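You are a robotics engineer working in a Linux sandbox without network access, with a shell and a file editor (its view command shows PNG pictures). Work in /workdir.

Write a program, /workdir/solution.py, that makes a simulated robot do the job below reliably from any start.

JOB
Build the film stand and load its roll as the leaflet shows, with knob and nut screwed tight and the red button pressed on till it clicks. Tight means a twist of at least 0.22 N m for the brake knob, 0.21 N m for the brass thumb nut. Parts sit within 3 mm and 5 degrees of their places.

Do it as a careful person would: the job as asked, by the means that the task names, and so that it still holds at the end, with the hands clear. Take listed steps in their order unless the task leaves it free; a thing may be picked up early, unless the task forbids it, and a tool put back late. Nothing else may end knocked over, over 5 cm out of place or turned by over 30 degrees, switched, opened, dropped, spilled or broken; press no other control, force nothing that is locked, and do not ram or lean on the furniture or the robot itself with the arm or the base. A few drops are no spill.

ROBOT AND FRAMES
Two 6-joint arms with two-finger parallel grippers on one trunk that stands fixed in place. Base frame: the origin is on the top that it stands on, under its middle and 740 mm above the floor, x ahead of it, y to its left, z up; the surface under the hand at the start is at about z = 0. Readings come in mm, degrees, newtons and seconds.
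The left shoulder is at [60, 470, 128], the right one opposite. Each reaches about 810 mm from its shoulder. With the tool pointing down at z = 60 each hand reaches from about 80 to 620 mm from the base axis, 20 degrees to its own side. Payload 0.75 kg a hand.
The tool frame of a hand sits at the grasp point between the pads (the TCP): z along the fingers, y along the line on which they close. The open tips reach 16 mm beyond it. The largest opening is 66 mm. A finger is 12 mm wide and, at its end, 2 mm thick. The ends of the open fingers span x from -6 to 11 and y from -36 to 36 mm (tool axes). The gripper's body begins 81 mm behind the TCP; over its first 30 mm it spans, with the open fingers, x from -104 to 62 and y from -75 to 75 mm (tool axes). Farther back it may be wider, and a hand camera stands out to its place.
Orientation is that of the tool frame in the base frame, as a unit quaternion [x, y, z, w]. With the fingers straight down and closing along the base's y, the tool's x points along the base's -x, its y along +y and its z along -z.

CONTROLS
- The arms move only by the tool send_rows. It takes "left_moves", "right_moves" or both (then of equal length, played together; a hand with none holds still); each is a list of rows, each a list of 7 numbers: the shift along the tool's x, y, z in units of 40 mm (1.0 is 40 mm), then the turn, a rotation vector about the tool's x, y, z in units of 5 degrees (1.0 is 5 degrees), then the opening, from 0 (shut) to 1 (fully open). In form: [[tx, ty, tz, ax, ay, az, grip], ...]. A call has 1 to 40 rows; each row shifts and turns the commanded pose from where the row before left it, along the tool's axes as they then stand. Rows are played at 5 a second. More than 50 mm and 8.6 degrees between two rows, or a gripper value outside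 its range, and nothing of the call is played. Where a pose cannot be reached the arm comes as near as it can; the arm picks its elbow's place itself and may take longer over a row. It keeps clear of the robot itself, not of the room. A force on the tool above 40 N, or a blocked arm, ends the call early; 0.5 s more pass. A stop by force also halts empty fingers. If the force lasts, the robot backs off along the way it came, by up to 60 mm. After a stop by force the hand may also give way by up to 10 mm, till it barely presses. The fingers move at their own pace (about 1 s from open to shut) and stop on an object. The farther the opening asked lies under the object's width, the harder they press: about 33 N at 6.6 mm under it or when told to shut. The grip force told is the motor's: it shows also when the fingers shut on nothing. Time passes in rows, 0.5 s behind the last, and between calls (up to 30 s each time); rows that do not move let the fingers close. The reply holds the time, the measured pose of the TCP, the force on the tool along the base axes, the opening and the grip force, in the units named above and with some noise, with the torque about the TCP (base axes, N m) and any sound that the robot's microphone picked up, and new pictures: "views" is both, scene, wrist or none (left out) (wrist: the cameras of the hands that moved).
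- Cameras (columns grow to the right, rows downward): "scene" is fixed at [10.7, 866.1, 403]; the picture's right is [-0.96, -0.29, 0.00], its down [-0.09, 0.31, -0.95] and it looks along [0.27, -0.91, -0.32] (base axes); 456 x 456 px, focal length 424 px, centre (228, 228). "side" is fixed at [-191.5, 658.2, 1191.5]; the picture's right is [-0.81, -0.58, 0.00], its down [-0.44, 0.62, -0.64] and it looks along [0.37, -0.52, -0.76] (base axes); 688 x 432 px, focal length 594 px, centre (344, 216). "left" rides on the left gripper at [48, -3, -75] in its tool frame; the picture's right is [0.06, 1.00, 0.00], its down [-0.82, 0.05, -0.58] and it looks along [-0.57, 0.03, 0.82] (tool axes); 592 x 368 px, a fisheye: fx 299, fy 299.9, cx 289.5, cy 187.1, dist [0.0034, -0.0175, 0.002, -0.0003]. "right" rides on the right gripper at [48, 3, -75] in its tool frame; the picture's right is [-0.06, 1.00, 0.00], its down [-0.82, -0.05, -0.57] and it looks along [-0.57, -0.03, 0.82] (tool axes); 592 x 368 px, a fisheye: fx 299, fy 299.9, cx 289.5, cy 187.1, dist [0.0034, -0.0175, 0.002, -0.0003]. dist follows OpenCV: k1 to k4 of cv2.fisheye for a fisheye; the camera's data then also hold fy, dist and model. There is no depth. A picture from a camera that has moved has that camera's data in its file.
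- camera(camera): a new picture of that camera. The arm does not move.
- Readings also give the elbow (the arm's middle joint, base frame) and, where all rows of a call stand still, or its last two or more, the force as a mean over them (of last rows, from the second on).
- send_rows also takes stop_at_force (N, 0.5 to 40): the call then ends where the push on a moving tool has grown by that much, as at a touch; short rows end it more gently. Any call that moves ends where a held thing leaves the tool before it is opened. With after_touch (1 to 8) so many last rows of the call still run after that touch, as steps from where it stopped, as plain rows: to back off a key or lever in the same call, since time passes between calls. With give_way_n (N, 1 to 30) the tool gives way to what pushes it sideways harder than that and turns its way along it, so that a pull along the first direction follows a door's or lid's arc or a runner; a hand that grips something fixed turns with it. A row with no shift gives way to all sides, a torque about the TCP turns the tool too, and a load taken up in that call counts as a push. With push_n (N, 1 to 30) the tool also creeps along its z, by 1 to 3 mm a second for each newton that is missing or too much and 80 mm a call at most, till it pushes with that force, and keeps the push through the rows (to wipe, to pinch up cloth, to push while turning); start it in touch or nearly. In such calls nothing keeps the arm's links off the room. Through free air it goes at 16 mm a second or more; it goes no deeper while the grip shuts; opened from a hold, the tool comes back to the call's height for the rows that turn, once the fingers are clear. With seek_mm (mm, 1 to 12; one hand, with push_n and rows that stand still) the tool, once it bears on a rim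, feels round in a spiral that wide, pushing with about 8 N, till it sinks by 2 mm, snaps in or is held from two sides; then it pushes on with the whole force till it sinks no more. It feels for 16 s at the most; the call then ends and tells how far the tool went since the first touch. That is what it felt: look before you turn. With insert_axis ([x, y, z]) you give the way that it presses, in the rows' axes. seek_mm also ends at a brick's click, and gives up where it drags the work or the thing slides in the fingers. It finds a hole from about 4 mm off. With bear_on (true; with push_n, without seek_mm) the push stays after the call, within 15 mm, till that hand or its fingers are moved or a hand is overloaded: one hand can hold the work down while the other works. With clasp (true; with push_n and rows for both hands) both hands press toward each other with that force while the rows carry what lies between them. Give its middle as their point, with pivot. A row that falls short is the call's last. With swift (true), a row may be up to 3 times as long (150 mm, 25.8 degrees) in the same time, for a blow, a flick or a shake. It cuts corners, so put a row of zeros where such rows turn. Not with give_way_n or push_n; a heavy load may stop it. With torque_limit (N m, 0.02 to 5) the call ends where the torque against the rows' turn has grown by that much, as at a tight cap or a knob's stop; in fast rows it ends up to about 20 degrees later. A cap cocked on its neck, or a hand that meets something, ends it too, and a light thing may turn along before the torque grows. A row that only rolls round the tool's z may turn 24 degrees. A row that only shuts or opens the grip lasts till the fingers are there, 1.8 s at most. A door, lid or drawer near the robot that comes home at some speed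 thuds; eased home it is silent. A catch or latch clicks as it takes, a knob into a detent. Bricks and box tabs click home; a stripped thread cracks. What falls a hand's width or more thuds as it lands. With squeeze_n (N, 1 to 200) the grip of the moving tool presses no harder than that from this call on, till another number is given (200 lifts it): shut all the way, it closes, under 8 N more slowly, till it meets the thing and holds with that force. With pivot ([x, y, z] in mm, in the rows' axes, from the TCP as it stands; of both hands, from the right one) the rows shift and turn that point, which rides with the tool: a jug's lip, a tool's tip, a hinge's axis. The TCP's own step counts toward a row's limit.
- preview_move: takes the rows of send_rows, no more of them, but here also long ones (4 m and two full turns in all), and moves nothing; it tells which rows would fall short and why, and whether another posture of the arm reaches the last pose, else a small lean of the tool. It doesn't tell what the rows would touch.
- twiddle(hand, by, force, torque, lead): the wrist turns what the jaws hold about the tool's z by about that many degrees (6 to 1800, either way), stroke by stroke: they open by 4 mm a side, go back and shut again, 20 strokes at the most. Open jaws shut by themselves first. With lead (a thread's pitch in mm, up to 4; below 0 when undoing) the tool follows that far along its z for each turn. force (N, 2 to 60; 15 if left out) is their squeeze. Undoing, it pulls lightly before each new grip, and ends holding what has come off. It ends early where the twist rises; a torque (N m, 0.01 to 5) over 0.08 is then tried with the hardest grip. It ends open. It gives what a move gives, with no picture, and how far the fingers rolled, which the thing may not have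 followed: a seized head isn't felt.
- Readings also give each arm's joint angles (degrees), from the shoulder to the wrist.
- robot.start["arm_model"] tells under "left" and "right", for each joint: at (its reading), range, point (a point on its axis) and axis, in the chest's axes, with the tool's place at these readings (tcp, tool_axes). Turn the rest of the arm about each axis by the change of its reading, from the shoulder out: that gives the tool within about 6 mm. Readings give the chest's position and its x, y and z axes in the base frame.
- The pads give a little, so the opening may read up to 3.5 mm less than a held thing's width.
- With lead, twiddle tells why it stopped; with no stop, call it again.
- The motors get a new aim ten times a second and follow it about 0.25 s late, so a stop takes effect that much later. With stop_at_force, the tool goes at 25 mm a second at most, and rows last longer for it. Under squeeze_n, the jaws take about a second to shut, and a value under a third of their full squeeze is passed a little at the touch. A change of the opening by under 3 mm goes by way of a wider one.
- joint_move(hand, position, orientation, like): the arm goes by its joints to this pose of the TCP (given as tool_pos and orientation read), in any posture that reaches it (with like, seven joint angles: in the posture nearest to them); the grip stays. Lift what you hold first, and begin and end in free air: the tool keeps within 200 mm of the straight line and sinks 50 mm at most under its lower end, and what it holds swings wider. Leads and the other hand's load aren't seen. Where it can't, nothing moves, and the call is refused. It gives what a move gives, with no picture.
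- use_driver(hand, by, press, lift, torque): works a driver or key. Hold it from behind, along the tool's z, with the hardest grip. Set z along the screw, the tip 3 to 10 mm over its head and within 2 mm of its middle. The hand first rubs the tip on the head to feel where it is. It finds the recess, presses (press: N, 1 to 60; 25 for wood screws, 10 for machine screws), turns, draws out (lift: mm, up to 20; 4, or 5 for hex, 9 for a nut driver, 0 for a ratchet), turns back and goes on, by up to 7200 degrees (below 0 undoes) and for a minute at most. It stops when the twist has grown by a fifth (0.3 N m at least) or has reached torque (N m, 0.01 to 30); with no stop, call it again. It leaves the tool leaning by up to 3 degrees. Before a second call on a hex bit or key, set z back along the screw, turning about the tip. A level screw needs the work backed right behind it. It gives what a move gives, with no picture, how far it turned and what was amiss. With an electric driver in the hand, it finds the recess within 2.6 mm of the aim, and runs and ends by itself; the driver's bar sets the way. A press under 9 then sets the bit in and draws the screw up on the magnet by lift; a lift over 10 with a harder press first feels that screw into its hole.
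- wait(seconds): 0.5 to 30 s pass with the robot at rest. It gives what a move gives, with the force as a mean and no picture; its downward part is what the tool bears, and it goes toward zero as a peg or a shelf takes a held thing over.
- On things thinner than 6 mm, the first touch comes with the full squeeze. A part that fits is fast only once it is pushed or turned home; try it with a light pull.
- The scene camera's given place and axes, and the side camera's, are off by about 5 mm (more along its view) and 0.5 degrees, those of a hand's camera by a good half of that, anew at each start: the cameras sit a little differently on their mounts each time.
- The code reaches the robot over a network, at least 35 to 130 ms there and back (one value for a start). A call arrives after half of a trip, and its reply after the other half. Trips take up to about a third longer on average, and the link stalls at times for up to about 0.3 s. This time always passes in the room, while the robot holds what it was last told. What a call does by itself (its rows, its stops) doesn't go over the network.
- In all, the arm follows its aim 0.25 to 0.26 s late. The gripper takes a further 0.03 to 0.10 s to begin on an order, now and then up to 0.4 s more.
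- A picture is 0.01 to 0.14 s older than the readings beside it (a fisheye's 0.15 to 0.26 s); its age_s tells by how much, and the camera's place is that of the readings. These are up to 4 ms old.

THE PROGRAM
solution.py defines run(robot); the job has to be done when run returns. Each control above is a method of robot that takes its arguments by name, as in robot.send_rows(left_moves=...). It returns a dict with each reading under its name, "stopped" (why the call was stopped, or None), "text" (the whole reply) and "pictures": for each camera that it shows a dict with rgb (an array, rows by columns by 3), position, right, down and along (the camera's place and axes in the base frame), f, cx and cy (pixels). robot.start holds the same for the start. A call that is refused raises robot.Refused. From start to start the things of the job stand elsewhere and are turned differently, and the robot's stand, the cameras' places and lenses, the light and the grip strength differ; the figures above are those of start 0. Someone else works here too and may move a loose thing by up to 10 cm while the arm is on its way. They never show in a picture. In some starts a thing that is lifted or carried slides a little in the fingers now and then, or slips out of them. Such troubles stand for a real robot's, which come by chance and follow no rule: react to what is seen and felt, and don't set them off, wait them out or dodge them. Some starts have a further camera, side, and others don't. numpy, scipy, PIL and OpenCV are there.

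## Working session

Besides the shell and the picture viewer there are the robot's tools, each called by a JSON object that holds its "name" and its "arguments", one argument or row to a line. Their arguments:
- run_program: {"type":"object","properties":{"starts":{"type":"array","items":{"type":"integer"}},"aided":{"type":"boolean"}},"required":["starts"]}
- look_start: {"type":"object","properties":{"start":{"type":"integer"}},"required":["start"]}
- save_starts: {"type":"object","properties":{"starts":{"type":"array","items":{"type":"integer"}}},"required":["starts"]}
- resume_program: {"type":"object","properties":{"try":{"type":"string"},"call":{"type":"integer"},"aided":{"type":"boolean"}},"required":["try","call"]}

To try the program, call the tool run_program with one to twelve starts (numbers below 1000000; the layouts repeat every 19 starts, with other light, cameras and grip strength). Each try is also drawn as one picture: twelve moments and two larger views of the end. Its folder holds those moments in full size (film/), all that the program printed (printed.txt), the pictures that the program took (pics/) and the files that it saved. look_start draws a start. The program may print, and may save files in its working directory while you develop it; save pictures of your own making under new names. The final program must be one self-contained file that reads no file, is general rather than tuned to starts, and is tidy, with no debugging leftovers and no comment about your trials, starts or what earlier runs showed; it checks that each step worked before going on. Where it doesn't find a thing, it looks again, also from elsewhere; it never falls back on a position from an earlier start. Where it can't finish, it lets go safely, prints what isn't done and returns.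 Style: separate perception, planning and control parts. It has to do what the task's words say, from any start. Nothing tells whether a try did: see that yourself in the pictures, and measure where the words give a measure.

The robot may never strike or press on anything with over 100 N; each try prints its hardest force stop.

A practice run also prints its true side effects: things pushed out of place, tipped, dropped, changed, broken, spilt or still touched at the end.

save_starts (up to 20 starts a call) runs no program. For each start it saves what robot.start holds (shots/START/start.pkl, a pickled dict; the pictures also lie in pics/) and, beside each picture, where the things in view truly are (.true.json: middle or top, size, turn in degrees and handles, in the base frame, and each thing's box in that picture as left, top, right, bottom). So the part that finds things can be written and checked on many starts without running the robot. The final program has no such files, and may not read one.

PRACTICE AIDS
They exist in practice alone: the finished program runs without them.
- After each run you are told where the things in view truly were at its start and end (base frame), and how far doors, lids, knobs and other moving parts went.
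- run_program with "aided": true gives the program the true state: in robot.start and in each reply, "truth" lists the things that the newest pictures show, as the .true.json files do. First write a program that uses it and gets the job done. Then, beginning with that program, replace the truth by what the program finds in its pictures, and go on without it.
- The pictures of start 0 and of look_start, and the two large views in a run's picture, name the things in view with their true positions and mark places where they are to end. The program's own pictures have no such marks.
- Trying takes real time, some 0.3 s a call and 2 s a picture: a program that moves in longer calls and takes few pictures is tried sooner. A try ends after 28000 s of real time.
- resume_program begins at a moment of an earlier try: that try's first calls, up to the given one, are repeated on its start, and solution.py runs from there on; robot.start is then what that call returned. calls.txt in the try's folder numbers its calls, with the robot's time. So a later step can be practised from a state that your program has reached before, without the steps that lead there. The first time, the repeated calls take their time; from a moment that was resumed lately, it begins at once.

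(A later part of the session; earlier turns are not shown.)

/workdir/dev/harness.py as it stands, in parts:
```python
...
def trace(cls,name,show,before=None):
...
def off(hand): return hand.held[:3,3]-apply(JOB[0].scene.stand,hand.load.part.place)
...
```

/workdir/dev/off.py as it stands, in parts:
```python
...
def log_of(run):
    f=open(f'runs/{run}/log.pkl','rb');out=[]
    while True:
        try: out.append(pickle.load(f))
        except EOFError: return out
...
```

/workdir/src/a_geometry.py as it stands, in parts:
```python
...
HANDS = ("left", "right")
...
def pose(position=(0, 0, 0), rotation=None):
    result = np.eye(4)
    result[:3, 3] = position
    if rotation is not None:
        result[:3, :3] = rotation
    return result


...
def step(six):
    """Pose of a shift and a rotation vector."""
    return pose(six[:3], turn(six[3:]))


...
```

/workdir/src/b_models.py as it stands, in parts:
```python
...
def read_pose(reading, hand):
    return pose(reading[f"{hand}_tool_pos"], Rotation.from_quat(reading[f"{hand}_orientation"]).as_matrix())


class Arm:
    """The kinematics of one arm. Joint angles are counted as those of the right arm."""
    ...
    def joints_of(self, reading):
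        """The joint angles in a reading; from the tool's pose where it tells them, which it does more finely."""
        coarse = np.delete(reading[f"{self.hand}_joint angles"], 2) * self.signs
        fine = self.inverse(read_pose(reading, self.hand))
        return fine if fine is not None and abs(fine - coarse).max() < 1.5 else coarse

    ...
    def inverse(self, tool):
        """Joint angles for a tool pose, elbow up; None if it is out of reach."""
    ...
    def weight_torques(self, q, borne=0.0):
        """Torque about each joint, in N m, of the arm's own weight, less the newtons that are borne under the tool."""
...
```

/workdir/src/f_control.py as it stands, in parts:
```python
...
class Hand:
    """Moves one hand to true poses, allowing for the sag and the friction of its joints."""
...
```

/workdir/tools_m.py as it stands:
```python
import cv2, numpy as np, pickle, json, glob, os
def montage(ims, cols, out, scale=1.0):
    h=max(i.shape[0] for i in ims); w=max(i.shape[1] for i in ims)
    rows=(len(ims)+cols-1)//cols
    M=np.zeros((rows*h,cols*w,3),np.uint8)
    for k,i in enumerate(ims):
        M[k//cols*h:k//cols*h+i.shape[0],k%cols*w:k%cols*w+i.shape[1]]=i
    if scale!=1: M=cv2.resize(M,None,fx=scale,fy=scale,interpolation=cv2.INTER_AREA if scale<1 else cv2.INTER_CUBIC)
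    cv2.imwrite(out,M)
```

{"name": "run_program", "arguments": {
  "starts": [5,6,7,11,13,0,1,2],
  "aided": true
}}

```text
start 5: the program ran to its end; ended at 1329 s after 645 calls; force stops 0; side effects: none; picture: runs/020_start5/film.png
truly, at the start (base frame, mm): brake disc middle [353.0, 235.0, 16.0], turned 178.0 degrees; lower core plug middle [230.0, 267.0, 24.0], turned -29.0 degrees; bundling film roll middle [216.0, -283.0, 52.0], turned 156.0 degrees; upper core plug middle [510.0, -261.0, 13.0], turned -139.0 degrees; collar middle [325.0, -326.0, 20.0], turned -118.0 degrees; guide roller middle [410.0, 356.0, 44.0], turned 24.0 degrees; bridge bar middle [204.0, 83.0, 17.0], turned -23.0 degrees; brake knob middle [387.0, 137.0, 23.0], turned -72.0 degrees; brass thumb nut middle [243.0, -212.0, 20.0], turned 165.0 degrees; film catch button middle [209.0, -60.0, 21.0], turned -167.0 degrees; film stand base middle [353.0, 0.0, 82.0], turned -90.0 degrees; film stand board middle [333.0, 0.0, 13.0], turned -90.0 degrees; film stand leaflet middle [598.0, 17.0, 133.0], turned -89.0 degrees
truly, at the end (base frame, mm): brake disc middle [352.0, 42.0, 30.0], turned 168.0 degrees; lower core plug middle [352.0, 41.0, 45.0], turned -29.0 degrees; bundling film roll middle [352.0, 41.0, 82.0], turned 126.0 degrees; upper core plug middle [352.0, 41.0, 119.0], turned -137.0 degrees; collar middle [353.0, -39.0, 34.0], turned -72.0 degrees; guide roller middle [353.0, -39.0, 86.0], turned -47.0 degrees; bridge bar middle [353.0, 2.0, 137.0], turned -89.0 degrees; brake knob middle [353.0, 42.0, 153.0], turned -173.0 degrees; brass thumb nut middle [347.0, -47.0, 154.0], turned -180.0 degrees; film catch button middle [209.0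, -59.0, 21.0], turned -167.0 degrees; folded teal t-shirt middle [220.0, 770.0, 31.0], turned -89.0 degrees; folded teal t-shirt middle [223.0, 774.0, 10.0], turned -91.0 degrees
brass thumb nut: it does not show on its rod
brass thumb nut: there is no way to take it
brass thumb nut: there is no way to take it
brass thumb nut: there is no way to take it
brass thumb nut: there is no way to take it
brass thumb nut: it is nowhere to be seen
brass thumb nut: it is nowhere to be seen
Stopped: no way on was found with the brass thumb nut. Not done: brass thumb nut, red button

start 6: the program ran to its end; ended at 1014 s after 568 calls; force stops 0; side effects: none; picture: runs/020_start6/film.png
truly, at the start (base frame, mm): brake disc middle [240.0, 273.0, 16.0], turned 66.0 degrees; lower core plug middle [430.0, 281.0, 24.0], turned -63.0 degrees; bundling film roll middle [143.0, -93.0, 52.0], turned -7.0 degrees; upper core plug middle [111.0, -327.0, 13.0], turned 154.0 degrees; collar middle [120.0, -219.0, 8.0], turned -151.0 degrees; guide roller middle [150.0, 276.0, 56.0], turned -14.0 degrees; bridge bar middle [126.0, 69.0, 16.0], turned -151.0 degrees; brake knob middle [301.0, 352.0, 11.0], turned -86.0 degrees; brass thumb nut middle [405.0, -96.0, 20.0], turned 155.0 degrees; film catch button middle [166.0, 209.0, 21.0], turned 76.0 degrees; film stand base middle [303.0, 0.0, 82.0], turned -90.0 degrees; film stand board middle [283.0, 0.0, 13.0], turned -90.0 degrees; film stand leaflet middle [551.0, -14.0, 133.0], turned -90.0 degrees
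truly, at the end (base frame, mm): brake disc middle [303.0, 40.0, 30.0], turned 9.0 degrees; lower core plug middle [303.0, 40.0, 45.0], turned -106.0 degrees; bundling film roll middle [302.0, 40.0, 82.0], turned 19.0 degrees; upper core plug middle [303.0, 40.0, 119.0], turned 36.0 degrees; collar middle [302.0, -39.0, 34.0], turned -78.0 degrees; guide roller middle [303.0, -40.0, 86.0], turned 9.0 degrees; bridge bar middle [302.0, 0.0, 137.0], turned 90.0 degrees; brake knob middle [303.0, 41.0, 153.0], turned 165.0 degrees; brass thumb nut middle [303.0, -39.0, 150.0], turned 137.0 degrees; film catch button middle [263.0, -74.0, 61.0], turned 90.0 degrees; folded teal t-shirt middle [170.0, 770.0, 31.0], turned -89.0 degrees; folded teal t-shirt middle [173.0, 774.0, 10.0], turned -91.0 degrees
brass thumb nut: it has slipped out of the fingers
The film stand is built and loaded.

start 7: the program ran to its end; ended at 1165 s after 595 calls; force stops 0; side effects: none; picture: runs/020_start7/film.png
truly, at the start (base frame, mm): brake disc middle [261.0, -147.0, 16.0], turned -109.0 degrees; lower core plug middle [542.0, 316.0, 21.0], turned -58.0 degrees; bundling film roll middle [452.0, -153.0, 52.0], turned 85.0 degrees; upper core plug middle [264.0, -30.0, 25.0], turned 52.0 degrees; collar middle [236.0, -231.0, 20.0], turned -141.0 degrees; guide roller middle [315.0, 119.0, 56.0], turned -99.0 degrees; bridge bar middle [459.0, -289.0, 17.0], turned 137.0 degrees; brake knob middle [399.0, 343.0, 13.0], turned 138.0 degrees; brass thumb nut middle [265.0, -362.0, 8.0], turned -45.0 degrees; film catch button middle [271.0, 108.0, 21.0], turned -13.0 degrees; folded teal t-shirt middle [270.0, 770.0, 31.0], turned -89.0 degrees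; folded teal t-shirt middle [273.0, 774.0, 10.0], turned -91.0 degrees
truly, at the end (base frame, mm): brake disc middle [403.0, 43.0, 30.0], turned -77.0 degrees; lower core plug middle [403.0, 43.0, 45.0], turned -114.0 degrees; bundling film roll middle [403.0, 43.0, 82.0], turned 28.0 degrees; upper core plug middle [404.0, 43.0, 119.0], turned 86.0 degrees; collar middle [407.0, -36.0, 34.0], turned -111.0 degrees; guide roller middle [407.0, -36.0, 86.0], turned -112.0 degrees; bridge bar middle [405.0, 3.0, 137.0], turned -86.0 degrees; brake knob middle [403.0, 44.0, 153.0], turned -130.0 degrees; brass thumb nut middle [407.0, -36.0, 150.0], turned 2.0 degrees; film catch button middle [369.0, -73.0, 61.0], turned -30.0 degrees; folded teal t-shirt middle [270.0, 770.0, 31.0], turned -89.0 degrees; folded teal t-shirt middle [273.0, 774.0, 10.0], turned -91.0 degrees
brass thumb nut: it does not show on its rod
The film stand is built and loaded.

start 11: the program ran to its end; ended at 436 s after 190 calls; force stops 0; side effects: none; picture: runs/020_start11/film.png
truly, at the start (base frame, mm): brake disc middle [104.0, 85.0, 4.0], turned 53.0 degrees; lower core plug middle [155.0, 305.0, 24.0], turned 82.0 degrees; bundling film roll middle [283.0, -403.0, 28.0], turned -8.0 degrees; upper core plug middle [159.0, -288.0, 25.0], turned -138.0 degrees; collar middle [410.0, -198.0, 20.0], turned 25.0 degrees; guide roller middle [396.0, 51.0, 56.0], turned 24.0 degrees; bridge bar middle [123.0, -100.0, 14.0], turned 109.0 degrees; brake knob middle [255.0, 297.0, 23.0], turned -56.0 degrees; brass thumb nut middle [357.0, -132.0, 20.0], turned -109.0 degrees; film catch button middle [217.0, 185.0, 21.0], turned -109.0 degrees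; film stand base middle [303.0, 0.0, 82.0], turned -90.0 degrees; film stand board middle [283.0, 0.0, 13.0], turned -90.0 degrees; film stand leaflet middle [545.0, 18.0, 133.0], turned -90.0 degrees
truly, at the end (base frame, mm): brake disc middle [303.0, 40.0, 30.0], turned -19.0 degrees; lower core plug middle [304.0, 40.0, 46.0], turned 75.0 degrees; bundling film roll middle [283.0, -403.0, 28.0], turned -8.0 degrees; upper core plug middle [159.0, -288.0, 25.0], turned -138.0 degrees; collar middle [303.0, -39.0, 34.0], turned -15.0 degrees; guide roller middle [396.0, 51.0, 56.0], turned 24.0 degrees; bridge bar middle [123.0, -100.0, 14.0], turned 109.0 degrees; brake knob middle [255.0, 297.0, 23.0], turned -56.0 degrees; brass thumb nut middle [357.0, -132.0, 20.0], turned -109.0 degrees; film catch button middle [217.0, 185.0, 21.0], turned -109.0 degrees; folded teal t-shirt middle [170.0, 770.0, 31.0], turned -89.0 degrees; folded teal t-shirt middle [173.0, 774.0, 10.0], turned -91.0 degrees
Stopped: no way on was found with the film roll. Not done: film roll, upper core plug, guide roller, bridge bar, brake knob, brass thumb nut, red button

start 13: the program ran to its end; ended at 1078 s after 574 calls; force stops 0; side effects: none; picture: runs/020_start13/film.png
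truly, at the start (base frame, mm): brake disc middle [151.0, -109.0, 4.0], turned -15.0 degrees; lower core plug middle [369.0, 169.0, 24.0], turned 53.0 degrees; bundling film roll middle [201.0, -273.0, 40.0], turned -99.0 degrees; upper core plug middle [249.0, -358.0, 13.0], turned -177.0 degrees; collar middle [307.0, -207.0, 20.0], turned 108.0 degrees; guide roller middle [621.0, 386.0, 14.0], turned -6.0 degrees; bridge bar middle [255.0, 160.0, 17.0], turned -19.0 degrees; brake knob middle [218.0, 213.0, 18.0], turned -78.0 degrees; brass thumb nut middle [490.0, -188.0, 20.0], turned -1.0 degrees; film catch button middle [489.0, -81.0, 21.0], turned -15.0 degrees; film stand base middle [403.0, 0.0, 82.0], turned -90.0 degrees; film stand board middle [383.0, 0.0, 13.0], turned -90.0 degrees; film stand leaflet middle [646.0, -12.0, 133.0], turned -90.0 degrees
truly, at the end (base frame, mm): brake disc middle [402.0, 40.0, 30.0], turned 16.0 degrees; lower core plug middle [402.0, 40.0, 45.0], turned 54.0 degrees; bundling film roll middle [401.0, 40.0, 82.0], turned -39.0 degrees; upper core plug middle [402.0, 40.0, 119.0], turned -29.0 degrees; collar middle [402.0, -39.0, 34.0], turned 113.0 degrees; guide roller middle [402.0, -39.0, 86.0], turned -177.0 degrees; bridge bar middle [402.0, 0.0, 137.0], turned -90.0 degrees; brake knob middle [402.0, 41.0, 153.0], turned -152.0 degrees; brass thumb nut middle [402.0, -39.0, 150.0], turned -38.0 degrees; film catch button middle [362.0, -74.0, 61.0], turned -74.0 degrees; folded teal t-shirt middle [270.0, 770.0, 31.0], turned -89.0 degrees
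brake disc: it has slipped out of the fingers
brass thumb nut: it cannot be put on as it is held
The film stand is built and loaded.

start 0: the program ran to its end; ended at 1023 s after 538 calls; force stops 0; side effects: none; picture: runs/020_start0/film.png
truly, at the start (base frame, mm): brake disc middle [259.0, 97.0, 16.0], turned -36.0 degrees; lower core plug middle [469.0, 238.0, 24.0], turned -46.0 degrees; bundling film roll middle [513.0, -300.0, 52.0], turned 158.0 degrees; upper core plug middle [418.0, -349.0, 20.0], turned 176.0 degrees; collar middle [303.0, -213.0, 20.0], turned -107.0 degrees; guide roller middle [321.0, 328.0, 56.0], turned 98.0 degrees; bridge bar middle [156.0, -21.0, 5.0], turned -59.0 degrees; brake knob middle [445.0, 342.0, 13.0], turned -145.0 degrees; brass thumb nut middle [499.0, -150.0, 20.0], turned -167.0 degrees; film catch button middle [510.0, 322.0, 21.0], turned 16.0 degrees; film stand base middle [403.0, 0.0, 82.0], turned -90.0 degrees; film stand board middle [383.0, 0.0, 13.0], turned -90.0 degrees; film stand leaflet middle [643.0, 0.0, 133.0], turned -90.0 degrees
truly, at the end (base frame, mm): brake disc middle [401.0, 40.0, 30.0], turned -23.0 degrees; lower core plug middle [402.0, 40.0, 45.0], turned -60.0 degrees; bundling film roll middle [402.0, 40.0, 82.0], turned 38.0 degrees; upper core plug middle [402.0, 40.0, 119.0], turned -45.0 degrees; collar middle [401.0, -40.0, 34.0], turned -88.0 degrees; guide roller middle [401.0, -40.0, 86.0], turned 99.0 degrees; bridge bar middle [401.0, 0.0, 137.0], turned -90.0 degrees; brake knob middle [402.0, 40.0, 153.0], turned -69.0 degrees; brass thumb nut middle [402.0, -40.0, 150.0], turned -136.0 degrees; film catch button middle [361.0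, -75.0, 61.0], turned 121.0 degrees
The film stand is built and loaded.

start 1: the program ran to its end; ended at 1098 s after 588 calls; force stops 0; side effects: none; picture: runs/020_start1/film.png
truly, at the start (base frame, mm): brake disc middle [275.0, 283.0, 15.0], turned -166.0 degrees; lower core plug middle [162.0, 137.0, 24.0], turned -20.0 degrees; bundling film roll middle [419.0, -307.0, 52.0], turned 92.0 degrees; upper core plug middle [96.0, -73.0, 13.0], turned -151.0 degrees; collar middle [346.0, -229.0, 20.0], turned 64.0 degrees; guide roller middle [375.0, 164.0, 56.0], turned -5.0 degrees; bridge bar middle [230.0, -216.0, 17.0], turned 148.0 degrees; brake knob middle [311.0, 148.0, 23.0], turned 49.0 degrees; brass thumb nut middle [91.0, -225.0, 8.0], turned -33.0 degrees; film catch button middle [414.0, 99.0, 21.0], turned 94.0 degrees; folded teal t-shirt middle [170.0, 720.0, 31.0], turned -89.0 degrees; folded teal t-shirt middle [173.0, 724.0, 10.0], turned -91.0 degrees
truly, at the end (base frame, mm): brake disc middle [301.0, -10.0, 30.0], turned 47.0 degrees; lower core plug middle [301.0, -11.0, 45.0], turned -5.0 degrees; bundling film roll middle [301.0, -10.0, 82.0], turned 108.0 degrees; upper core plug middle [301.0, -11.0, 119.0], turned -172.0 degrees; collar middle [302.0, -90.0, 34.0], turned 73.0 degrees; guide roller middle [303.0, -90.0, 86.0], turned -64.0 degrees; bridge bar middle [301.0, -51.0, 137.0], turned -89.0 degrees; brake knob middle [301.0, -10.0, 153.0], turned -77.0 degrees; brass thumb nut middle [302.0, -90.0, 150.0], turned -42.0 degrees; film catch button middle [263.0, -126.0, 61.0], turned 95.0 degrees; folded teal t-shirt middle [170.0, 720.0, 31.0], turned -89.0 degrees; folded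 teal t-shirt middle [173.0, 724.0, 10.0], turned -91.0 degrees
upper core plug: it has slipped out of the fingers
upper core plug: there is no clear route
right hand: there is no clear route
right hand: there is no clear route
right hand: there is no clear route
upper core plug: it has slipped out of the fingers
brass thumb nut: it cannot be put on as it is held
brass thumb nut: it cannot be put on as it is held
The film stand is built and loaded.

start 2: the program ran to its end; ended at 958 s after 539 calls; force stops 0; side effects: none; picture: runs/020_start2/film.png
truly, at the start (base frame, mm): brake disc middle [417.0, 296.0, 11.0], turned 84.0 degrees; lower core plug middle [266.0, 169.0, 24.0], turned -131.0 degrees; bundling film roll middle [193.0, -57.0, 52.0], turned -33.0 degrees; upper core plug middle [228.0, -405.0, 20.0], turned 86.0 degrees; collar middle [255.0, -154.0, 20.0], turned 68.0 degrees; guide roller middle [386.0, -212.0, 56.0], turned -166.0 degrees; bridge bar middle [317.0, -353.0, 17.0], turned 81.0 degrees; brake knob middle [246.0, 86.0, 23.0], turned -109.0 degrees; brass thumb nut middle [139.0, 63.0, 8.0], turned 116.0 degrees; film catch button middle [224.0, 296.0, 9.0], turned -177.0 degrees; film stand base middle [353.0, -50.0, 82.0], turned -90.0 degrees; film stand board middle [333.0, -50.0, 13.0], turned -90.0 degrees; film stand leaflet middle [593.0, -50.0, 133.0], turned -90.0 degrees
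truly, at the end (base frame, mm): brake disc middle [336.0, -7.0, 30.0], turned -61.0 degrees; lower core plug middle [336.0, -7.0, 45.0], turned -125.0 degrees; bundling film roll middle [336.0, -7.0, 82.0], turned -55.0 degrees; upper core plug middle [336.0, -7.0, 119.0], turned -171.0 degrees; collar middle [346.0, -86.0, 34.0], turned -38.0 degrees; guide roller middle [346.0, -86.0, 86.0], turned -144.0 degrees; bridge bar middle [340.0, -47.0, 137.0], turned 98.0 degrees; brake knob middle [335.0, -7.0, 153.0], turned 130.0 degrees; brass thumb nut middle [346.0, -86.0, 150.0], turned 93.0 degrees; film catch button middle [311.0, -126.0, 61.0], turned 161.0 degrees
collar: the fingers did not close on it
red button: the pose is out of reach
The film stand is built and loaded.
```

```bash
cd /workdir && tail -qn1 runs/020_*/trace.txt; awk '/advance brass/{p=1} p' runs/020_start5/trace.txt | cut -c1-170 | head -50; echo ------; awk '/advance film roll/{p=1} p' runs/020_start11/trace.txt | cut -c1-200 | head -24; head -1 runs/020_start11/trace.txt
```

```text
END n538 cpu 78 MB 192 15:33:12
END n588 cpu 148 MB 193 15:35:36
END n190 cpu 125 MB 193 15:15:38
END n574 cpu 102 MB 192 15:35:04
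END n539 cpu 76 MB 192 15:30:54
END n645 cpu 213 MB 191 15:34:55
END n568 cpu 58 MB 192 15:33:22
END n595 cpu 122 MB 194 15:37:24
CP 333 advance brass thumb nut t 587.0 cpu 56 15:19:57
   plan right b0 h11 c1.4 
   close_in n337 ok brass thumb nut [ 241.7 -213.5   19.6] t0 true ([243.0, -211.0, 20.0], 0, 165.0)
   grip n341 w 28.5/29.4 miss [ 0.1 -0.4 -1.2]
   fit_load n345 0.77 b0 h12 moved [ 0.   0.  -2.5  0.1 -0.2 -0. ] reg True true ([351.0, -39.0, 172.0], 0, -165.0)
   settle n349 miss [-1.3  0.8 -0.4]
   [352 send_rows stopped: stopped in row 2 (right hand): it sank and bears again, or is held from two sides; the commanded pose is now the measured one heard: None]
   seek n352 [ 1.7  4.3 -2.2] ['the right tool went since the first touch: [0.3, 3.9, -10.3]']
   enter n352 True off [ 1.7  4.3 -2.2] fit 9.2 F [10.8 15.4 11.4]
   release n355 [-1.3 -0.2 -0.8] [14.9 20.7  5.7]
CP 358 advance brass thumb nut t 633.3 cpu 57 15:21:18
   find_on_rod n360 None reg True true ([347.0, -47.0, 154.0], 43, -180.0)
   find_on_rod n363 None reg True true ([347.0, -47.0, 154.0], 43, -180.0)
   find_on_rod n366 None reg True true ([347.0, -47.0, 154.0], 43, -180.0)
   find_on_rod n369 None reg True true ([347.0, -47.0, 154.0], 43, -180.0)
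RECOVER n369 <run_path>.Trouble: it does not show on its rod
CP 371 advance brass thumb nut t 646.2 cpu 58 15:21:36
   find_parts n374 brass thumb nut MISSING
   find_parts n378 brass thumb nut MISSING
   find_parts n382 brass thumb nut [ 367.1 -116.6   22.6] t24
CP 382 advance brass thumb nut t 673.0 cpu 62 15:22:07
   plan right b36 h16 c3.9 
   find_parts n385 brass thumb nut MISSING
   close_in n385 REPLAN brass thumb nut MISSING true ([347.0, -47.0, 154.0], 43, -180.0)
CP 385 advance brass thumb nut t 685.5 cpu 71 15:22:25
   find_parts n388 brass thumb nut MISSING
   find_parts n391 brass thumb nut MISSING
   find_parts n394 brass thumb nut [432.8  60.5  25.3] t104
CP 394 advance brass thumb nut t 704.0 cpu 75 15:22:50
RECOVER n394 <run_path>.Trouble: there is no way to take it
CP 397 advance brass thumb nut t 717.6 cpu 84 15:23:12
   find_parts n401 brass thumb nut MISSING
   find_parts n404 brass thumb nut MISSING
   find_parts n408 brass thumb nut MISSING
   find_parts n412 brass thumb nut MISSING
   find_parts n416 brass thumb nut MISSING
   find_parts n420 brass thumb nut MISSING
   find_parts n423 brass thumb nut MISSING
   find_parts n427 brass thumb nut MISSING
   find_parts n431 brass thumb nut MISSING
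   find_parts n435 brass thumb nut [432.   55.5  26.1] t103
CP 435 advance brass thumb nut t 808.2 cpu 100 15:25:03
RECOVER n435 <run_path>.Trouble: there is no way to take it
CP 438 advance brass thumb nut t 822.1 cpu 109 15:25:20
   find_parts n442 brass thumb nut MISSING
   find_parts n445 brass thumb nut MISSING
   find_parts n449 brass thumb nut MISSING
   find_parts n453 brass thumb nut MISSING
   find_parts n456 brass thumb nut MISSING
   find_parts n460 brass thumb nut MISSING
------
CP 98 advance film roll t 191.5 cpu 58 15:11:08
   plan right b-48 h43 c2.9 
   find_parts n102 film roll MISSING
   close_in n102 REPLAN film roll MISSING true ([283.0, -403.0, 28.0], 90, -8.0)
CP 102 advance film roll t 202.8 cpu 61 15:11:22
   find_parts n105 film roll [ 286.1 -406.2   29.6] t90
CP 105 advance film roll t 210.5 cpu 63 15:11:31
   plan right b-48 h43 c2.9 
   find_parts n108 film roll MISSING
   close_in n108 REPLAN film roll MISSING true ([283.0, -403.0, 28.0], 90, -8.0)
CP 108 advance film roll t 218.8 cpu 66 15:11:43
   find_parts n111 film roll [ 286.4 -405.8   29.1] t88
CP 111 advance film roll t 226.6 cpu 68 15:11:50
   plan right b-48 h43 c2.9 
   find_parts n114 film roll MISSING
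   close_in n114 REPLAN film roll MISSING true ([283.0, -403.0, 28.0], 90, -8.0)
CP 114 advance film roll t 234.9 cpu 70 15:12:00
   find_parts n117 film roll [ 286.1 -406.1   29.6] t89
CP 117 advance film roll t 242.5 cpu 72 15:12:07
   plan right b-48 h43 c2.9 
   find_parts n120 film roll MISSING
   close_in n120 REPLAN film roll MISSING true ([283.0, -403.0, 28.0], 90, -8.0)
CP 120 advance film roll t 250.9 cpu 75 15:12:18
   find_parts n123 film roll [ 286.2 -406.    29.3] t89
   find_parts n34 brake disc [111.5  83.8   4.6] t0; collar [ 415.2 -202.3   20.2] t0; lower core plug [164.3 302.7  23.6] t0; film roll [ 286.7 -405.9   28.6] t90; upper core plug [ 163.1 -290.6   26.6] t5; guide roller [403.2  46.8  56.7] t0; bridge bar [ 128.4 -102.    14.4] t14; brake knob [264.3 294.9  22.8] t0; brass thumb nut [ 362.6 -135.7   20.5] t0; red button [225.2 182.5  20.8] t0
```

```bash
cd /workdir && cat > tmp/sec.sh <<'EOF'
# usage: sec.sh run 'pattern' lines
awk -v pat="$2" '$0~pat{p=1} p' runs/$1/trace.txt | sed 's/stopped: stopped in row/stop row/; s/; the commanded pose is now the measured one//; s/heard: None//; s/<run_path>.Trouble//; s/reg True //; s/  */ /g' | cut -c1-${4:-150} | head -$3
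EOF
chmod +x tmp/sec.sh; for s in 0 1 2 5 6 7 13; do echo == $s; grep -h -E "enter|seek|RECOVER|MOVED|heard: [a-z]|REPLAN" runs/020_start$s/trace.txt | sed 's/stopped: stopped in row/stop row/; s/; the commanded pose is now the measured one//; s/<run_path>.Trouble//; s/  */ /g; s/F \[.*//; s/the .* tool went since the first touch//' | cut -c1-110 | grep -v "enter .* True off \[ *-\?[01]\.[0-9]* *-\?[01]\.[0-9]* " | head -16; done
```

```text
== 0
 seek n150 [-0.1 -0. 24.4] [': [-4.1, -3.9, -19.4]']
 seek n180 [ 1.5 -1.8 24.9] []
 close_in n195 REPLAN bridge bar [158.5 -20.8 3.1] t0 true ([156.0, -21.0, 5.0], 0, -59.0)
 [533 send_rows stopped: None heard: snap]
== 1
RECOVER n138 : it has slipped out of the fingers
 close_in n147 REPLAN upper core plug [ 42.7 -111.7 12.4] t0 true ([35.0, -113.0, 13.0], 0, -151.0)
RECOVER n155 : there is no clear route
 [162 send_rows stopped: None heard: thud]
RECOVER n172 : it has slipped out of the fingers
RECOVER n406 : it cannot be put on as it is held
RECOVER n424 : it cannot be put on as it is held
 seek n452 [1. 3.6 3.5] [': [-0.5, 0.6, -5.8]']
 enter n452 True off [1. 3.6 3.5] fit 9.2 
 [583 send_rows stopped: None heard: snap]
== 2
RECOVER n62 : the fingers did not close on it
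 close_in n68 REPLAN collar [260.9 -91.9 20.1] t0 true ([268.0, -92.0, 20.0], 0, 73.0)
 seek n154 [ 1.5 -1. 12. ] [': [0.7, -4.5, -31.7]']
 find_pushed_stand n266 STAND MOVED [-2.9 1.9 0. -0. -0. 3.3]
 find_pushed_stand n354 STAND MOVED [-12.7 3.7 0. -0. -0. 7.9]
RECOVER n506 : the pose is out of reach
 [534 send_rows stopped: None heard: snap]
== 5
 seek n352 [ 1.7 4.3 -2.2] [': [0.3, 3.9, -10.3]']
 enter n352 True off [ 1.7 4.3 -2.2] fit 9.2 
RECOVER n369 : it does not show on its rod
 close_in n385 REPLAN brass thumb nut MISSING true ([347.0, -47.0, 154.0], 43, -180.0)
RECOVER n394 : there is no way to take it
RECOVER n435 : there is no way to take it
RECOVER n479 : there is no way to take it
RECOVER n520 : there is no way to take it
 close_in n538 REPLAN brass thumb nut MISSING true ([347.0, -47.0, 154.0], 43, -180.0)
RECOVER n588 : it is nowhere to be seen
RECOVER n641 : it is nowhere to be seen
== 6
 close_in n198 REPLAN bridge bar [129.3 69.6 14.3] t12 true ([126.0, 69.0, 16.0], 11, -151.0)
RECOVER n382 : it has slipped out of the fingers
 seek n406 [0.8 2.4 5.9] [': [0.1, 1.9, -2.2]']
 enter n406 True off [0.8 2.4 5.9] fit 9.2 
 [563 send_rows stopped: None heard: snap]
== 7
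 seek n374 [2.7 7.2 7.1] [': [2.7, 5.9, -1.1]']
 enter n374 True off [2.7 7.2 7.1] fit 9.2 
 [379 send_rows stopped: None heard: thud]
RECOVER n392 : it does not show on its rod
 close_in n402 REPLAN brass thumb nut [ 293.2 -103.2 19.5] t180 true ([290.0, -104.0, 20.0], 180, 74.0)
 find_pushed_stand n430 STAND MOVED [ 2.3 3.6 0. 0. -0. 2.7]
 seek n434 [0.6 1.2 7.1] [': [4.3, 3.1, -2.1]']
 seek n583 [6.1 8.3 2.2] [': [3.4, 2.1, -5.3]']
 enter n583 True off [6.1 8.3 2.2] fit 9.0 
 [590 send_rows stopped: None heard: snap]
== 13
RECOVER n43 : it has slipped out of the fingers
 close_in n118 REPLAN film roll [ 192.2 -218.8 42. ] t0 true ([189.0, -218.0, 40.0], 0, -99.0)
 close_in n166 REPLAN guide roller [619.8 387.3 10.9] t90 true ([621.0, 386.0, 14.0], 90, -6.0)
 close_in n169 REPLAN guide roller [620.1 387.4 11.6] t89 true ([621.0, 386.0, 14.0], 90, -6.0)
RECOVER n375 : it cannot be put on as it is held
 seek n403 [ 2.7 4.1 -0.7] [': [1.4, 4.1, -9.2]']
 enter n403 True off [ 2.7 4.1 -0.7] fit 9.2 
 [569 send_rows stopped: None heard: snap]
```

```bash
cd /workdir && for s in 1 6 7 13 0 2; do echo == $s; awk '/advance brass/{p=1} /advance red/{p=0} p' runs/020_start$s/trace.txt | awk '/twist_on/{exit} {print}' | grep -E "plan|fit_load|settle|seek|enter|release|find_on_rod|RECOVER|grip" | sed 's/reg True //; s/  */ /g; s/the .* tool went since the first touch//;s/<run_path>.Trouble//' | cut -c1-130 | grep -v "None true"; done
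```

```text
== 1
 plan right b0 h10 c1.2 
 grip n405 w 28.4/29.4 miss [-0.3 -0.2 -1.3]
RECOVER n406 : it cannot be put on as it is held
 fit_load n411 0.67 b0 h8 moved [-0.4 -0. 0.4 -0.1 -0.1 -0. ] true ([194.0, 8.0, 55.0], 1, 42.0)
 release n413 [-112. 96.2 -129.3] [ 1.2 3.8 12.4]
 plan right b0 h10 c1.5 
 grip n423 w 28.4/29.4 miss [-1.3 -0.3 -1.1]
RECOVER n424 : it cannot be put on as it is held
 fit_load n429 0.65 b1 h11 moved [-0.6 -0. -1.6 0.1 -1.3 0. ] true ([194.0, 6.0, 52.0], 1, 44.0)
 release n431 [-111.1 96.2 -129.2] [ 1.3 5.7 12.8]
 plan right b0 h10 c1.5 
 grip n441 w 28.4/29.4 miss [-0. -0.8 -0.4]
 fit_load n445 0.73 b0 h9 moved [-0.2 -0.1 1.1 0. -0.1 0. ] true ([301.0, -93.0, 169.0], 1, -15.0)
 settle n449 miss [-1.4 0.9 0.4]
 seek n452 [1. 3.6 3.5] [': [-0.5, 0.6, -5.8]']
 enter n452 True off [1. 3.6 3.5] fit 9.2 F [3.4 6. 4.2]
 release n455 [0.5 2.7 3.9] [13.8 21.5 3.9]
 find_on_rod n460 [0.5 0.1 7.6 0. ] true ([302.0, -91.0, 157.0], 0, -15.0)
 find_on_rod n464 [ 0.1 -0.6 8.2 0. ] true ([302.0, -91.0, 157.0], 0, -15.0)
 settle n466 miss [ 0.5 -0.3 0.5]
== 6
 plan right b0 h10 c1.2 
 grip n381 w 28.3/29.4 miss [ 0.6 -2.1 -0.8]
RECOVER n382 : it has slipped out of the fingers
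 plan right b0 h11 c1.2 
 grip n395 w 28.3/29.4 miss [ 0.3 0.1 -0.2]
 fit_load n399 0.70 b0 h10 moved [ 0.1 0. 1.1 -0.1 -0.2 0. ] true ([302.0, -38.0, 172.0], 0, 165.0)
 settle n403 miss [ 0. -0.8 2.7]
 seek n406 [0.8 2.4 5.9] [': [0.1, 1.9, -2.2]']
 enter n406 True off [0.8 2.4 5.9] fit 9.2 F [ -6.6 -12.7 15.1]
 release n409 [0.5 1.7 6. ] [11.7 21.4 8. ]
 find_on_rod n414 [0.5 0.3 7.3 0. ] true ([303.0, -40.0, 157.0], 0, 165.0)
 settle n423 miss [ 1.7 -0.9 -0.1]
== 7
 plan right b-12 h14 c2.2 
 grip n364 w 29.1/29.4 miss [-0.5 -0.8 -0.1]
 fit_load n368 0.92 b-12 h15 moved [ 0.9 -0. -0.2 0.1 -0.3 0. ] true ([402.0, -40.0, 175.0], 0, -74.0)
 settle n371 miss [-0.2 0.5 -3.6]
 seek n374 [2.7 7.2 7.1] [': [2.7, 5.9, -1.1]']
 enter n374 True off [2.7 7.2 7.1] fit 9.2 F [ 4.4 3.7 16.4]
 release n377 [-1. 0.3 7.9] [-2.5 -1.6 5.7]
RECOVER n392 : it does not show on its rod
 plan right b-110 h8 c6.3 STOP [263.3 -0.1 22.2]
 plan right b-135 h4 c6.8 STOP [262.4 7.3 26.7]
 grip n409 w 29.1/29.4 miss [ 1.2 -0.5 0.8]
 fit_load n413 0.58 b-135 h3 moved [-0.7 0. -0.2 -0.4 -0.1 0. ] true ([266.0, -1.0, 63.0], 89, -121.0)
 release n415 [-143.9 42. -114.5] [-2.6 -2.5 7.9]
 plan right b90 h17 c6.7 
 grip n425 w 28.2/29.4 miss [ 0.7 -0.1 0.5]
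 fit_load n430 0.62 b89 h17 moved [ 1.3 -0.1 0.3 0. 0.8 -0. ] true ([403.0, -42.0, 170.0], 0, 11.0)
 settle n431 miss [ 0.1 -0.4 -1.6]
 seek n434 [0.6 1.2 7.1] [': [4.3, 3.1, -2.1]']
 enter n434 True off [0.6 1.2 7.1] fit 9.2 F [ 5.6 4.1 -0.2]
 release n437 [-0.5 0.4 7.7] [23.2 21.1 0. ]
 find_on_rod n446 [ 0.2 -2.3 6.4 -0. ] true ([408.0, -36.0, 158.0], 0, 12.0)
 settle n452 miss [ 0.5 0.3 -1.7]
== 13
 plan right b-12 h11 c1.9 
 grip n374 w 29.2/29.4 miss [-1.1 0.4 -1.3]
RECOVER n375 : it cannot be put on as it is held
 fit_load n380 0.96 b-12 h10 moved [ 0.1 0. 0.7 -0.1 0. 0. ] true ([264.0, -1.0, 52.0], 0, 29.0)
 release n382 [-136.5 37.9 -129.6] [-3.8 -7. 8.5]
 plan right b-12 h11 c1.9 
 grip n392 w 29.2/29.4 miss [0.3 1.7 0.4]
 fit_load n396 0.90 b-12 h11 moved [-0.4 0. 0.6 0.1 0.1 0. ] true ([401.0, -39.0, 175.0], 0, 45.0)
 settle n400 miss [-1.1 0.4 -0.9]
 seek n403 [ 2.7 4.1 -0.7] [': [1.4, 4.1, -9.2]']
 enter n403 True off [ 2.7 4.1 -0.7] fit 9.2 F [10.3 11. 6.8]
 release n406 [1.2 3.7 0. ] [16.9 20.7 -0.2]
 find_on_rod n411 [ 0.9 0.4 7.6 -0. ] true ([403.0, -39.0, 157.0], 0, 31.0)
 settle n418 miss [-0.3 0.5 -0.2]
== 0
 plan right b-12 h11 c1.9 
 grip n373 w 28.3/29.4 miss [0.2 1.3 1.6]
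 fit_load n377 0.93 b-12 h13 moved [-0.4 -0. 0. -0. -0. -0. ] true ([401.0, -38.0, 174.0], 0, -120.0)
 settle n378 miss [ 0.4 0.1 -7.6]
 enter n379 True off [ 0.8 -0. 7.7] fit 9.2 F [13.1 15.2 10.8]
 release n381 [ 0.8 -0.2 7.7] [11.3 12.2 17.2]
 find_on_rod n386 [0.9 0.2 7.6 0. ] true ([402.0, -39.0, 157.0], 0, -120.0)
 settle n391 miss [-0.1 -0.9 -2.5]
== 2
 plan right b0 h10 c1.2 
 grip n361 w 28.6/29.4 miss [-0.5 0.4 -0.1]
 fit_load n365 0.73 b-1 h11 moved [ 0.3 -0. -1. -0. 0.3 -0. ] true ([348.0, -88.0, 169.0], 1, 108.0)
 settle n369 miss [0.8 1.6 0.4]
 enter n370 True off [0.1 0.8 7.7] fit 9.2 F [ 4.2 6.3 16.9]
 release n372 [-0.1 0.7 7.8] [2.4 4. 9.5]
 find_on_rod n377 [-0.3 0.3 7.5 -0. ] true ([346.0, -86.0, 157.0], 0, 111.0)
 settle n382 miss [ 0.7 -0.5 0.1]
```

```bash
cd /workdir && awk '/advance brake knob/{p=1} /advance brass/{p=0} p' runs/020_start2/trace.txt | sed 's/stopped: stopped in row/stop row/; s/; the commanded pose is now the measured one//; s/heard: None//; s/reg True //; s/  */ /g' | cut -c1-125 | tail -n +8; echo; tmp/sec.sh 020_start1 "advance upper" 24 140
```

```text
 release n226 [ 0.1 -0.1 6.6] [ 1.5 -3.2 5.7]
CP 229 advance brake knob t 423.8 cpu 59 15:15:21
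 find_on_rod n231 [ 0.1 -0.6 5.7 -14.8] true ([353.0, -10.0, 160.0], 0, -135.0)
CP 231 advance brake knob t 424.8 cpu 59 15:15:23
 find_on_rod n236 [ -1.2 0.5 6.1 -14.9] true ([353.0, -10.0, 160.0], 0, -135.0)
 settle n241 miss [-0.8 0.5 0.2]
 set_opening n242 w 35.4 at [ -2.2 40.9 166.4]
 twist_on n244 0.01 q6 -99 w 35.4 at [ -3. 41. 165.2] Fz 7
 twist_on n246 0.03 q6 158 w 35.4 at [ -2.5 38.6 164.1] Fz 10
 find_on_rod n252 [-2. -0.5 6. 23.1] true ([350.0, -9.0, 159.0], 0, -37.0)
 settle n255 miss [-0.9 -0.1 -0.8]
 set_opening n256 w 35.4 at [ -2.9 38.7 164.3]
 twist_on n258 0.08 q6 -137 w 35.4 at [ -3.2 38.6 164.2] Fz -5
 twist_on n260 0.01 q6 158 w 35.4 at [ -5.6 41.3 163.2] Fz -6
 find_pushed_stand n266 STAND MOVED [-2.9 1.9 0. -0. -0. 3.3]
 find_on_rod n266 [-1. -0.5 4.6 20.7] true ([344.0, -8.0, 158.0], 0, 24.0)
 settle n268 miss [-0.4 0.4 -1.3]
 set_opening n269 w 35.4 at [ -3.4 39. 163.5]
 twist_on n271 0.06 q6 -137 w 35.4 at [ -3.4 38.7 163.3] Fz 2
 twist_on n273 0.02 q6 158 w 35.4 at [ -4.4 41.7 162.2] Fz 5
 find_on_rod n279 [-1.1 -0.3 3.5 20.6] true ([343.0, -8.0, 157.0], 0, 84.0)
 settle n281 miss [ 0.3 -0.1 -1.5]
 set_opening n282 w 35.4 at [ -3. 39.9 163.6]
 twist_on n284 0.05 q6 -136 w 35.4 at [ -3. 39.5 163.4] Fz -3
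 twist_on n286 0.06 q6 158 w 35.4 at [ -5. 43.6 162.5] Fz -3
 find_on_rod n292 [-1.4 0. 2.3 21.1] true ([342.0, -8.0, 156.0], 0, 145.0)
 settle n294 miss [ 0.3 -0.3 -0.6]
 set_opening n295 w 35.4 at [ -3.5 39.6 164.7]
 twist_on n297 0.06 q6 -137 w 35.4 at [ -3.4 39.3 164.6] Fz 8
 twist_on n299 -0.01 q6 158 w 35.4 at [ -4.5 43.9 163.8] Fz 7
 find_on_rod n305 [-1.3 -0.2 1.1 20.3] true ([341.0, -8.0, 155.0], 0, -156.0)
 settle n306 miss [ 0.2 0.5 -1.5]
 set_opening n307 w 35.4 at [ -2.9 39.9 161.8]
 twist_on n309 0.06 q6 -136 w 35.4 at [ -2.9 39.4 161.6] Fz 8
 twist_on n311 0.05 q6 158 w 35.4 at [ -4.2 44.4 160.5] Fz 0
 find_on_rod n317 [-1. -0.1 -0.1 21. ] true ([341.0, -8.0, 154.0], 0, -95.0)
 settle n319 miss [ 0.1 -0.3 -1.8]
 set_opening n320 w 35.4 at [ -3.9 39.1 163.3]
 twist_on n322 0.11 q6 -137 w 35.4 at [ -4. 38.7 163.1] Fz 1
 twist_on n324 0.07 q6 158 w 35.4 at [ -6.8 43.8 161.6] Fz 5
 find_on_rod n330 [-2.9 0.4 -1.2 21. ] true ([339.0, -7.0, 153.0], 0, -35.0)
 settle n335 miss [-1.1 0.3 0.5]
 set_opening n336 w 35.4 at [ -6. 39.4 166. ]
 twist_on n338 0.02 q6 -137 w 35.4 at [ -6. 39.1 165.8] Fz 11
 [339 send_rows stop row 19 (right hand): the torque grew by the amount asked ]
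 twist_on n342 0.26 q6 20 w 35.4 at [-18.7 41.6 164.6] Fz 1
 twist_on n343 0.30 q6 25 w 35.4 at [-18.6 42. 164.7] Fz 9
 twist_on n344 0.32 q6 30 w 35.4 at [-18.7 42.4 164.6] Fz 10
 twist_on n345 0.36 q6 35 w 35.4 at [-18.6 42.6 164.9] Fz 2
 twist_on n346 0.34 q6 40 w 35.4 at [-18.4 43.1 164.8] Fz 1
 twist_on n347 0.40 q6 45 w 35.4 at [-18.3 43.5 164.8] Fz 1
 twist_on n348 0.39 q6 50 w 35.4 at [-18. 43.9 164.7] Fz 16
 twist_on n349 0.44 q6 54 w 35.4 at [-18. 44.1 164.7] Fz 1
CP 352 advance brake knob t 630.7 cpu 61 15:21:08
 find_pushed_stand n354 STAND MOVED [-12.7 3.7 0. -0. -0. 7.9]
 find_on_rod n354 [ 0.9 0.1 -1.7 1.7] true ([335.0, -7.0, 153.0], 0, 130.0)

CP 130 advance upper core plug t 246.0 cpu 53 15:12:10
 plan right b12 h23 c2.6 
 close_in n133 ok upper core plug [102.9 -71.2 11.9] t0 true ([96.0, -73.0, 13.0], 0, -151.0)
 grip n137 w 54.8/56.0 miss [-0.4 -0.7 0.3]
 [138 send_rows stop row 6 (right hand): the held thing left the tool ]
RECOVER n138 : it has slipped out of the fingers
CP 141 advance upper core plug t 276.4 cpu 68 15:12:48
 find_parts n144 upper core plug [100.4 -69.7 12.5] t0
CP 144 advance upper core plug t 283.8 cpu 69 15:12:55
 plan right b12 h23 c2.7 
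 find_parts n147 upper core plug [ 42.7 -111.7 12.4] t0
 close_in n147 REPLAN upper core plug [ 42.7 -111.7 12.4] t0 true ([35.0, -113.0, 13.0], 0, -151.0)
CP 147 advance upper core plug t 302.8 cpu 83 15:13:24
 plan right b-24 h24 c2.9 
 close_in n150 ok upper core plug [ 42.7 -112.5 11.7] t0 true ([35.0, -113.0, 13.0], 0, -151.0)
 grip n154 w 54.8/56.0 miss [-1.4 -0.1 -0.7]
RECOVER n155 : there is no clear route
CP 161 advance upper core plug t 339.9 cpu 96 15:14:06
 [162 send_rows stopped: None heard: thud]
 find_parts n164 upper core plug [ 45.5 -107.8 18. ] t50
CP 164 advance upper core plug t 350.0 cpu 98 15:14:15
 plan right b-36 h29 c5.3 
 close_in n167 ok upper core plug [ 45.4 -108.2 18.8] t50 true ([39.0, -109.0, 20.0], 50, -158.0)
 grip n171 w 54.8/56.0 miss [-0.6 -0.6 -0.9]
```

```bash
cd /workdir && cat > tmp/u7.py <<'EOF'
exec(open('dev/off.py').read())
def track(run):
    log=log_of(run);st=log[0][2];A={h:Arm(h,st) for h in HANDS};C={h:read_pose(st,h) for h in HANDS}
    for i,(n,kw,r) in enumerate(log):
        h=None
        if n=='joint_move': h=kw['hand'];C[h]=pose(kw['position'],Rotation.from_quat(kw['orientation']).as_matrix())
        if n=='send_rows':
            h=[k for k in kw if k.endswith('_moves')][0][:-6]
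            for row in kw[h+'_moves']: C[h]=C[h]@step(np.array(row[:6])*[40,40,40,5,5,5])
            if r['stopped']: C[h]=read_pose(r,h)
        if h: yield i,n,h,A[h],A[h].inverse(C[h]),A[h].joints_of(r),r,kw
if __name__=='__main__':
  run,a,b=sys.argv[1],int(sys.argv[2]),int(sys.argv[3])
  for i,n,h,A,qc,q,r,kw in track(run):
    if a<=i<=b: print(i,n[:1],len(kw.get(h+'_moves',[])),'t%.1f'%r['clock'],np.array(r[h+'_tool_pos']),'q6 %.0f'%q[5],'cmd-q-sag',qc-q+Hand.SAG*A.weight_torques(q),'F',np.array(r[h+'_wrist_force']).round(0),'Tz',r[h+'_wrist_torque'][2],r[h+'_width'])
EOF
python3 tmp/u7.py 020_start2 274 292;echo; python3 tmp/u7.py 020_start2 335 351
```

```text
274 j 0 t500.9 [337.9   3.4 158.6] q6 158 cmd-q-sag [ 0.01  0.03 -0.03 -0.    0.    0.01] F [ 1.  0. -0.] Tz -0.05 35.4
275 s 3 t502.5 [337.8   3.5 158.6] q6 158 cmd-q-sag [-0.01  0.01 -0.    0.   -0.01 -0.01] F [1. 2. 1.] Tz -0.01 61.4
276 s 3 t503.6 [337.9   3.8 170.1] q6 158 cmd-q-sag [-0.03  0.26  0.41  0.09 -0.49 -0.  ] F [-12. -21.  -7.] Tz 0.03 61.4
277 s 15 t507.2 [338.3   3.8 165.7] q6 -141 cmd-q-sag [ 0.05  0.23 -0.37 -0.12  0.15 -0.33] F [-1. -2. -0.] Tz -0.05 61.4
280 s 5 t509.9 [337.9   5.1 156.6] q6 -141 cmd-q-sag [ 0.12 -0.92  0.17  0.2   0.17  0.27] F [10. 17.  1.] Tz -0.01 61.4
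281 s 5 t511.5 [338.    4.3 159.8] q6 -141 cmd-q-sag [ 0.2  -0.91  0.22  0.09  0.06  0.52] F [15. 26.  6.] Tz 0.01 61.4
282 s 3 t513.0 [337.6   4.7 159.9] q6 -141 cmd-q-sag [ 0.14 -0.98  0.37  0.11 -0.03  0.1 ] F [ 7. 12. -1.] Tz -0.03 35.4
283 s 2 t514.0 [337.7   4.6 159.8] q6 -141 cmd-q-sag [0.12 0.26 0.15 0.33 0.54 0.24] F [13. 22. 10.] Tz -0.04 35.4
284 s 4 t515.3 [337.7   4.6 159.7] q6 -136 cmd-q-sag [ 0.13 -0.04  0.7   0.3   0.06  0.49] F [ -8. -17.  -3.] Tz 0.05 35.4
285 s 21 t520.1 [336.9   4.5 158.8] q6 153 cmd-q-sag [ 0.1   0.32 -0.13  0.29  0.63  0.4 ] F [4. 6. 2.] Tz 0.03 35.4
286 s 4 t521.4 [336.8   4.4 158.8] q6 158 cmd-q-sag [ 0.1   0.46 -0.4   0.26  0.83  0.53] F [ -7. -12.  -3.] Tz 0.06 35.4
287 j 0 t522.2 [336.8   4.4 158.9] q6 158 cmd-q-sag [-0.04 -0.05  0.11  0.11 -0.1  -0.03] F [0. 2. 0.] Tz -0.03 35.4
288 s 3 t523.7 [336.8   4.5 158.9] q6 158 cmd-q-sag [-0.01 -0.04  0.08  0.   -0.05 -0.  ] F [ 1.  2. -0.] Tz -0.05 61.4
289 s 3 t525.0 [337.3   4.3 170. ] q6 158 cmd-q-sag [ 0.01  0.52 -0.14  0.12 -0.09 -0.04] F [-12. -22.  -8.] Tz 0.04 61.4
290 s 15 t528.5 [337.3   5.  166.4] q6 -142 cmd-q-sag [ 0.02  0.14 -0.11 -0.06 -0.01 -0.14] F [-3. -5. -3.] Tz 0.03 61.4

335 s 5 t605.1 [332.4   5.2 162.1] q6 -141 cmd-q-sag [ 0.01 -0.7  -0.06  0.18  0.12  0.09] F [14. 24.  6.] Tz -0.05 61.4
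336 s 3 t606.7 [332.2   4.1 162.6] q6 -141 cmd-q-sag [ 0.02 -0.47 -0.39  0.26  0.12 -0.01] F [-2. -3. -2.] Tz 0.01 35.4
337 s 2 t607.6 [332.3   4.1 162.5] q6 -141 cmd-q-sag [ 0.19 -0.3   0.92  0.12 -0.25  0.33] F [ 6. 10.  2.] Tz 0.06 35.4
338 s 4 t609.0 [332.3   4.3 162.5] q6 -137 cmd-q-sag [ 0.14 -0.19  0.7   0.23  0.    0.51] F [14. 22. 11.] Tz 0.02 35.4
339 s 35 t614.8 [331.4   6.6 161.8] q6 17 cmd-q-sag [ 0.    1.12  0.46  0.05  0.06 -0.01] F [ 4. 10.  6.] Tz -0.26 35.4
340 j 0 t615.5 [331.4   6.6 161.8] q6 17 cmd-q-sag [ 0.    0.   -0.   -0.01  0.    0.22] F [ 1.  1. -0.] Tz 0.01 35.4
341 s 2 t616.5 [331.4   6.5 161.7] q6 17 cmd-q-sag [-0.04  1.07  0.34  0.19  0.3   0.29] F [-2. -4.  3.] Tz 0.1 35.4
342 s 4 t617.8 [331.5   6.4 161.7] q6 20 cmd-q-sag [-0.05  1.08  0.32  0.25  0.31  1.98] F [ -8. -15.   1.] Tz 0.26 35.4
343 s 4 t619.2 [331.6   6.3 161.7] q6 25 cmd-q-sag [-0.06  0.94  0.57  0.32  0.06  1.87] F [2. 4. 9.] Tz 0.28 35.4
344 s 4 t620.5 [331.6   6.2 161.7] q6 30 cmd-q-sag [-0.07  1.03  0.41  0.37  0.18  2.21] F [ 4.  6. 10.] Tz 0.3 35.4
345 s 4 t621.9 [331.7   5.9 161.9] q6 35 cmd-q-sag [-0.06  0.95  0.59  0.42 -0.04  2.36] F [ -5. -11.   2.] Tz 0.35 35.4
346 s 4 t623.2 [331.8   5.8 161.8] q6 40 cmd-q-sag [-0.04  0.94  0.6   0.4  -0.06  2.23] F [ -8. -15.   1.] Tz 0.32 35.4
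347 s 4 t624.6 [331.8   5.7 161.8] q6 45 cmd-q-sag [-0.02  0.95  0.57  0.38 -0.06  2.47] F [ -9. -17.   1.] Tz 0.41 35.4
348 s 4 t625.9 [331.9   5.6 161.7] q6 50 cmd-q-sag [-0.    0.97  0.52  0.36 -0.03  2.53] F [ 8. 14. 16.] Tz 0.36 35.4
349 s 4 t627.2 [331.8   5.4 161.7] q6 54 cmd-q-sag [0.01 1.06 0.35 0.34 0.06 2.93] F [ -8. -15.   1.] Tz 0.44 35.4
350 j 0 t628.0 [331.7   5.4 161.8] q6 54 cmd-q-sag [-0.01  0.01 -0.    0.   -0.01 -0.01] F [ 1.  2. -0.] Tz 0.02 35.4
351 s 3 t629.6 [331.6   5.6 161.9] q6 54 cmd-q-sag [-0.03 -0.03  0.1   0.   -0.07 -0.03] F [0. 1. 0.] Tz 0.0 61.4
```

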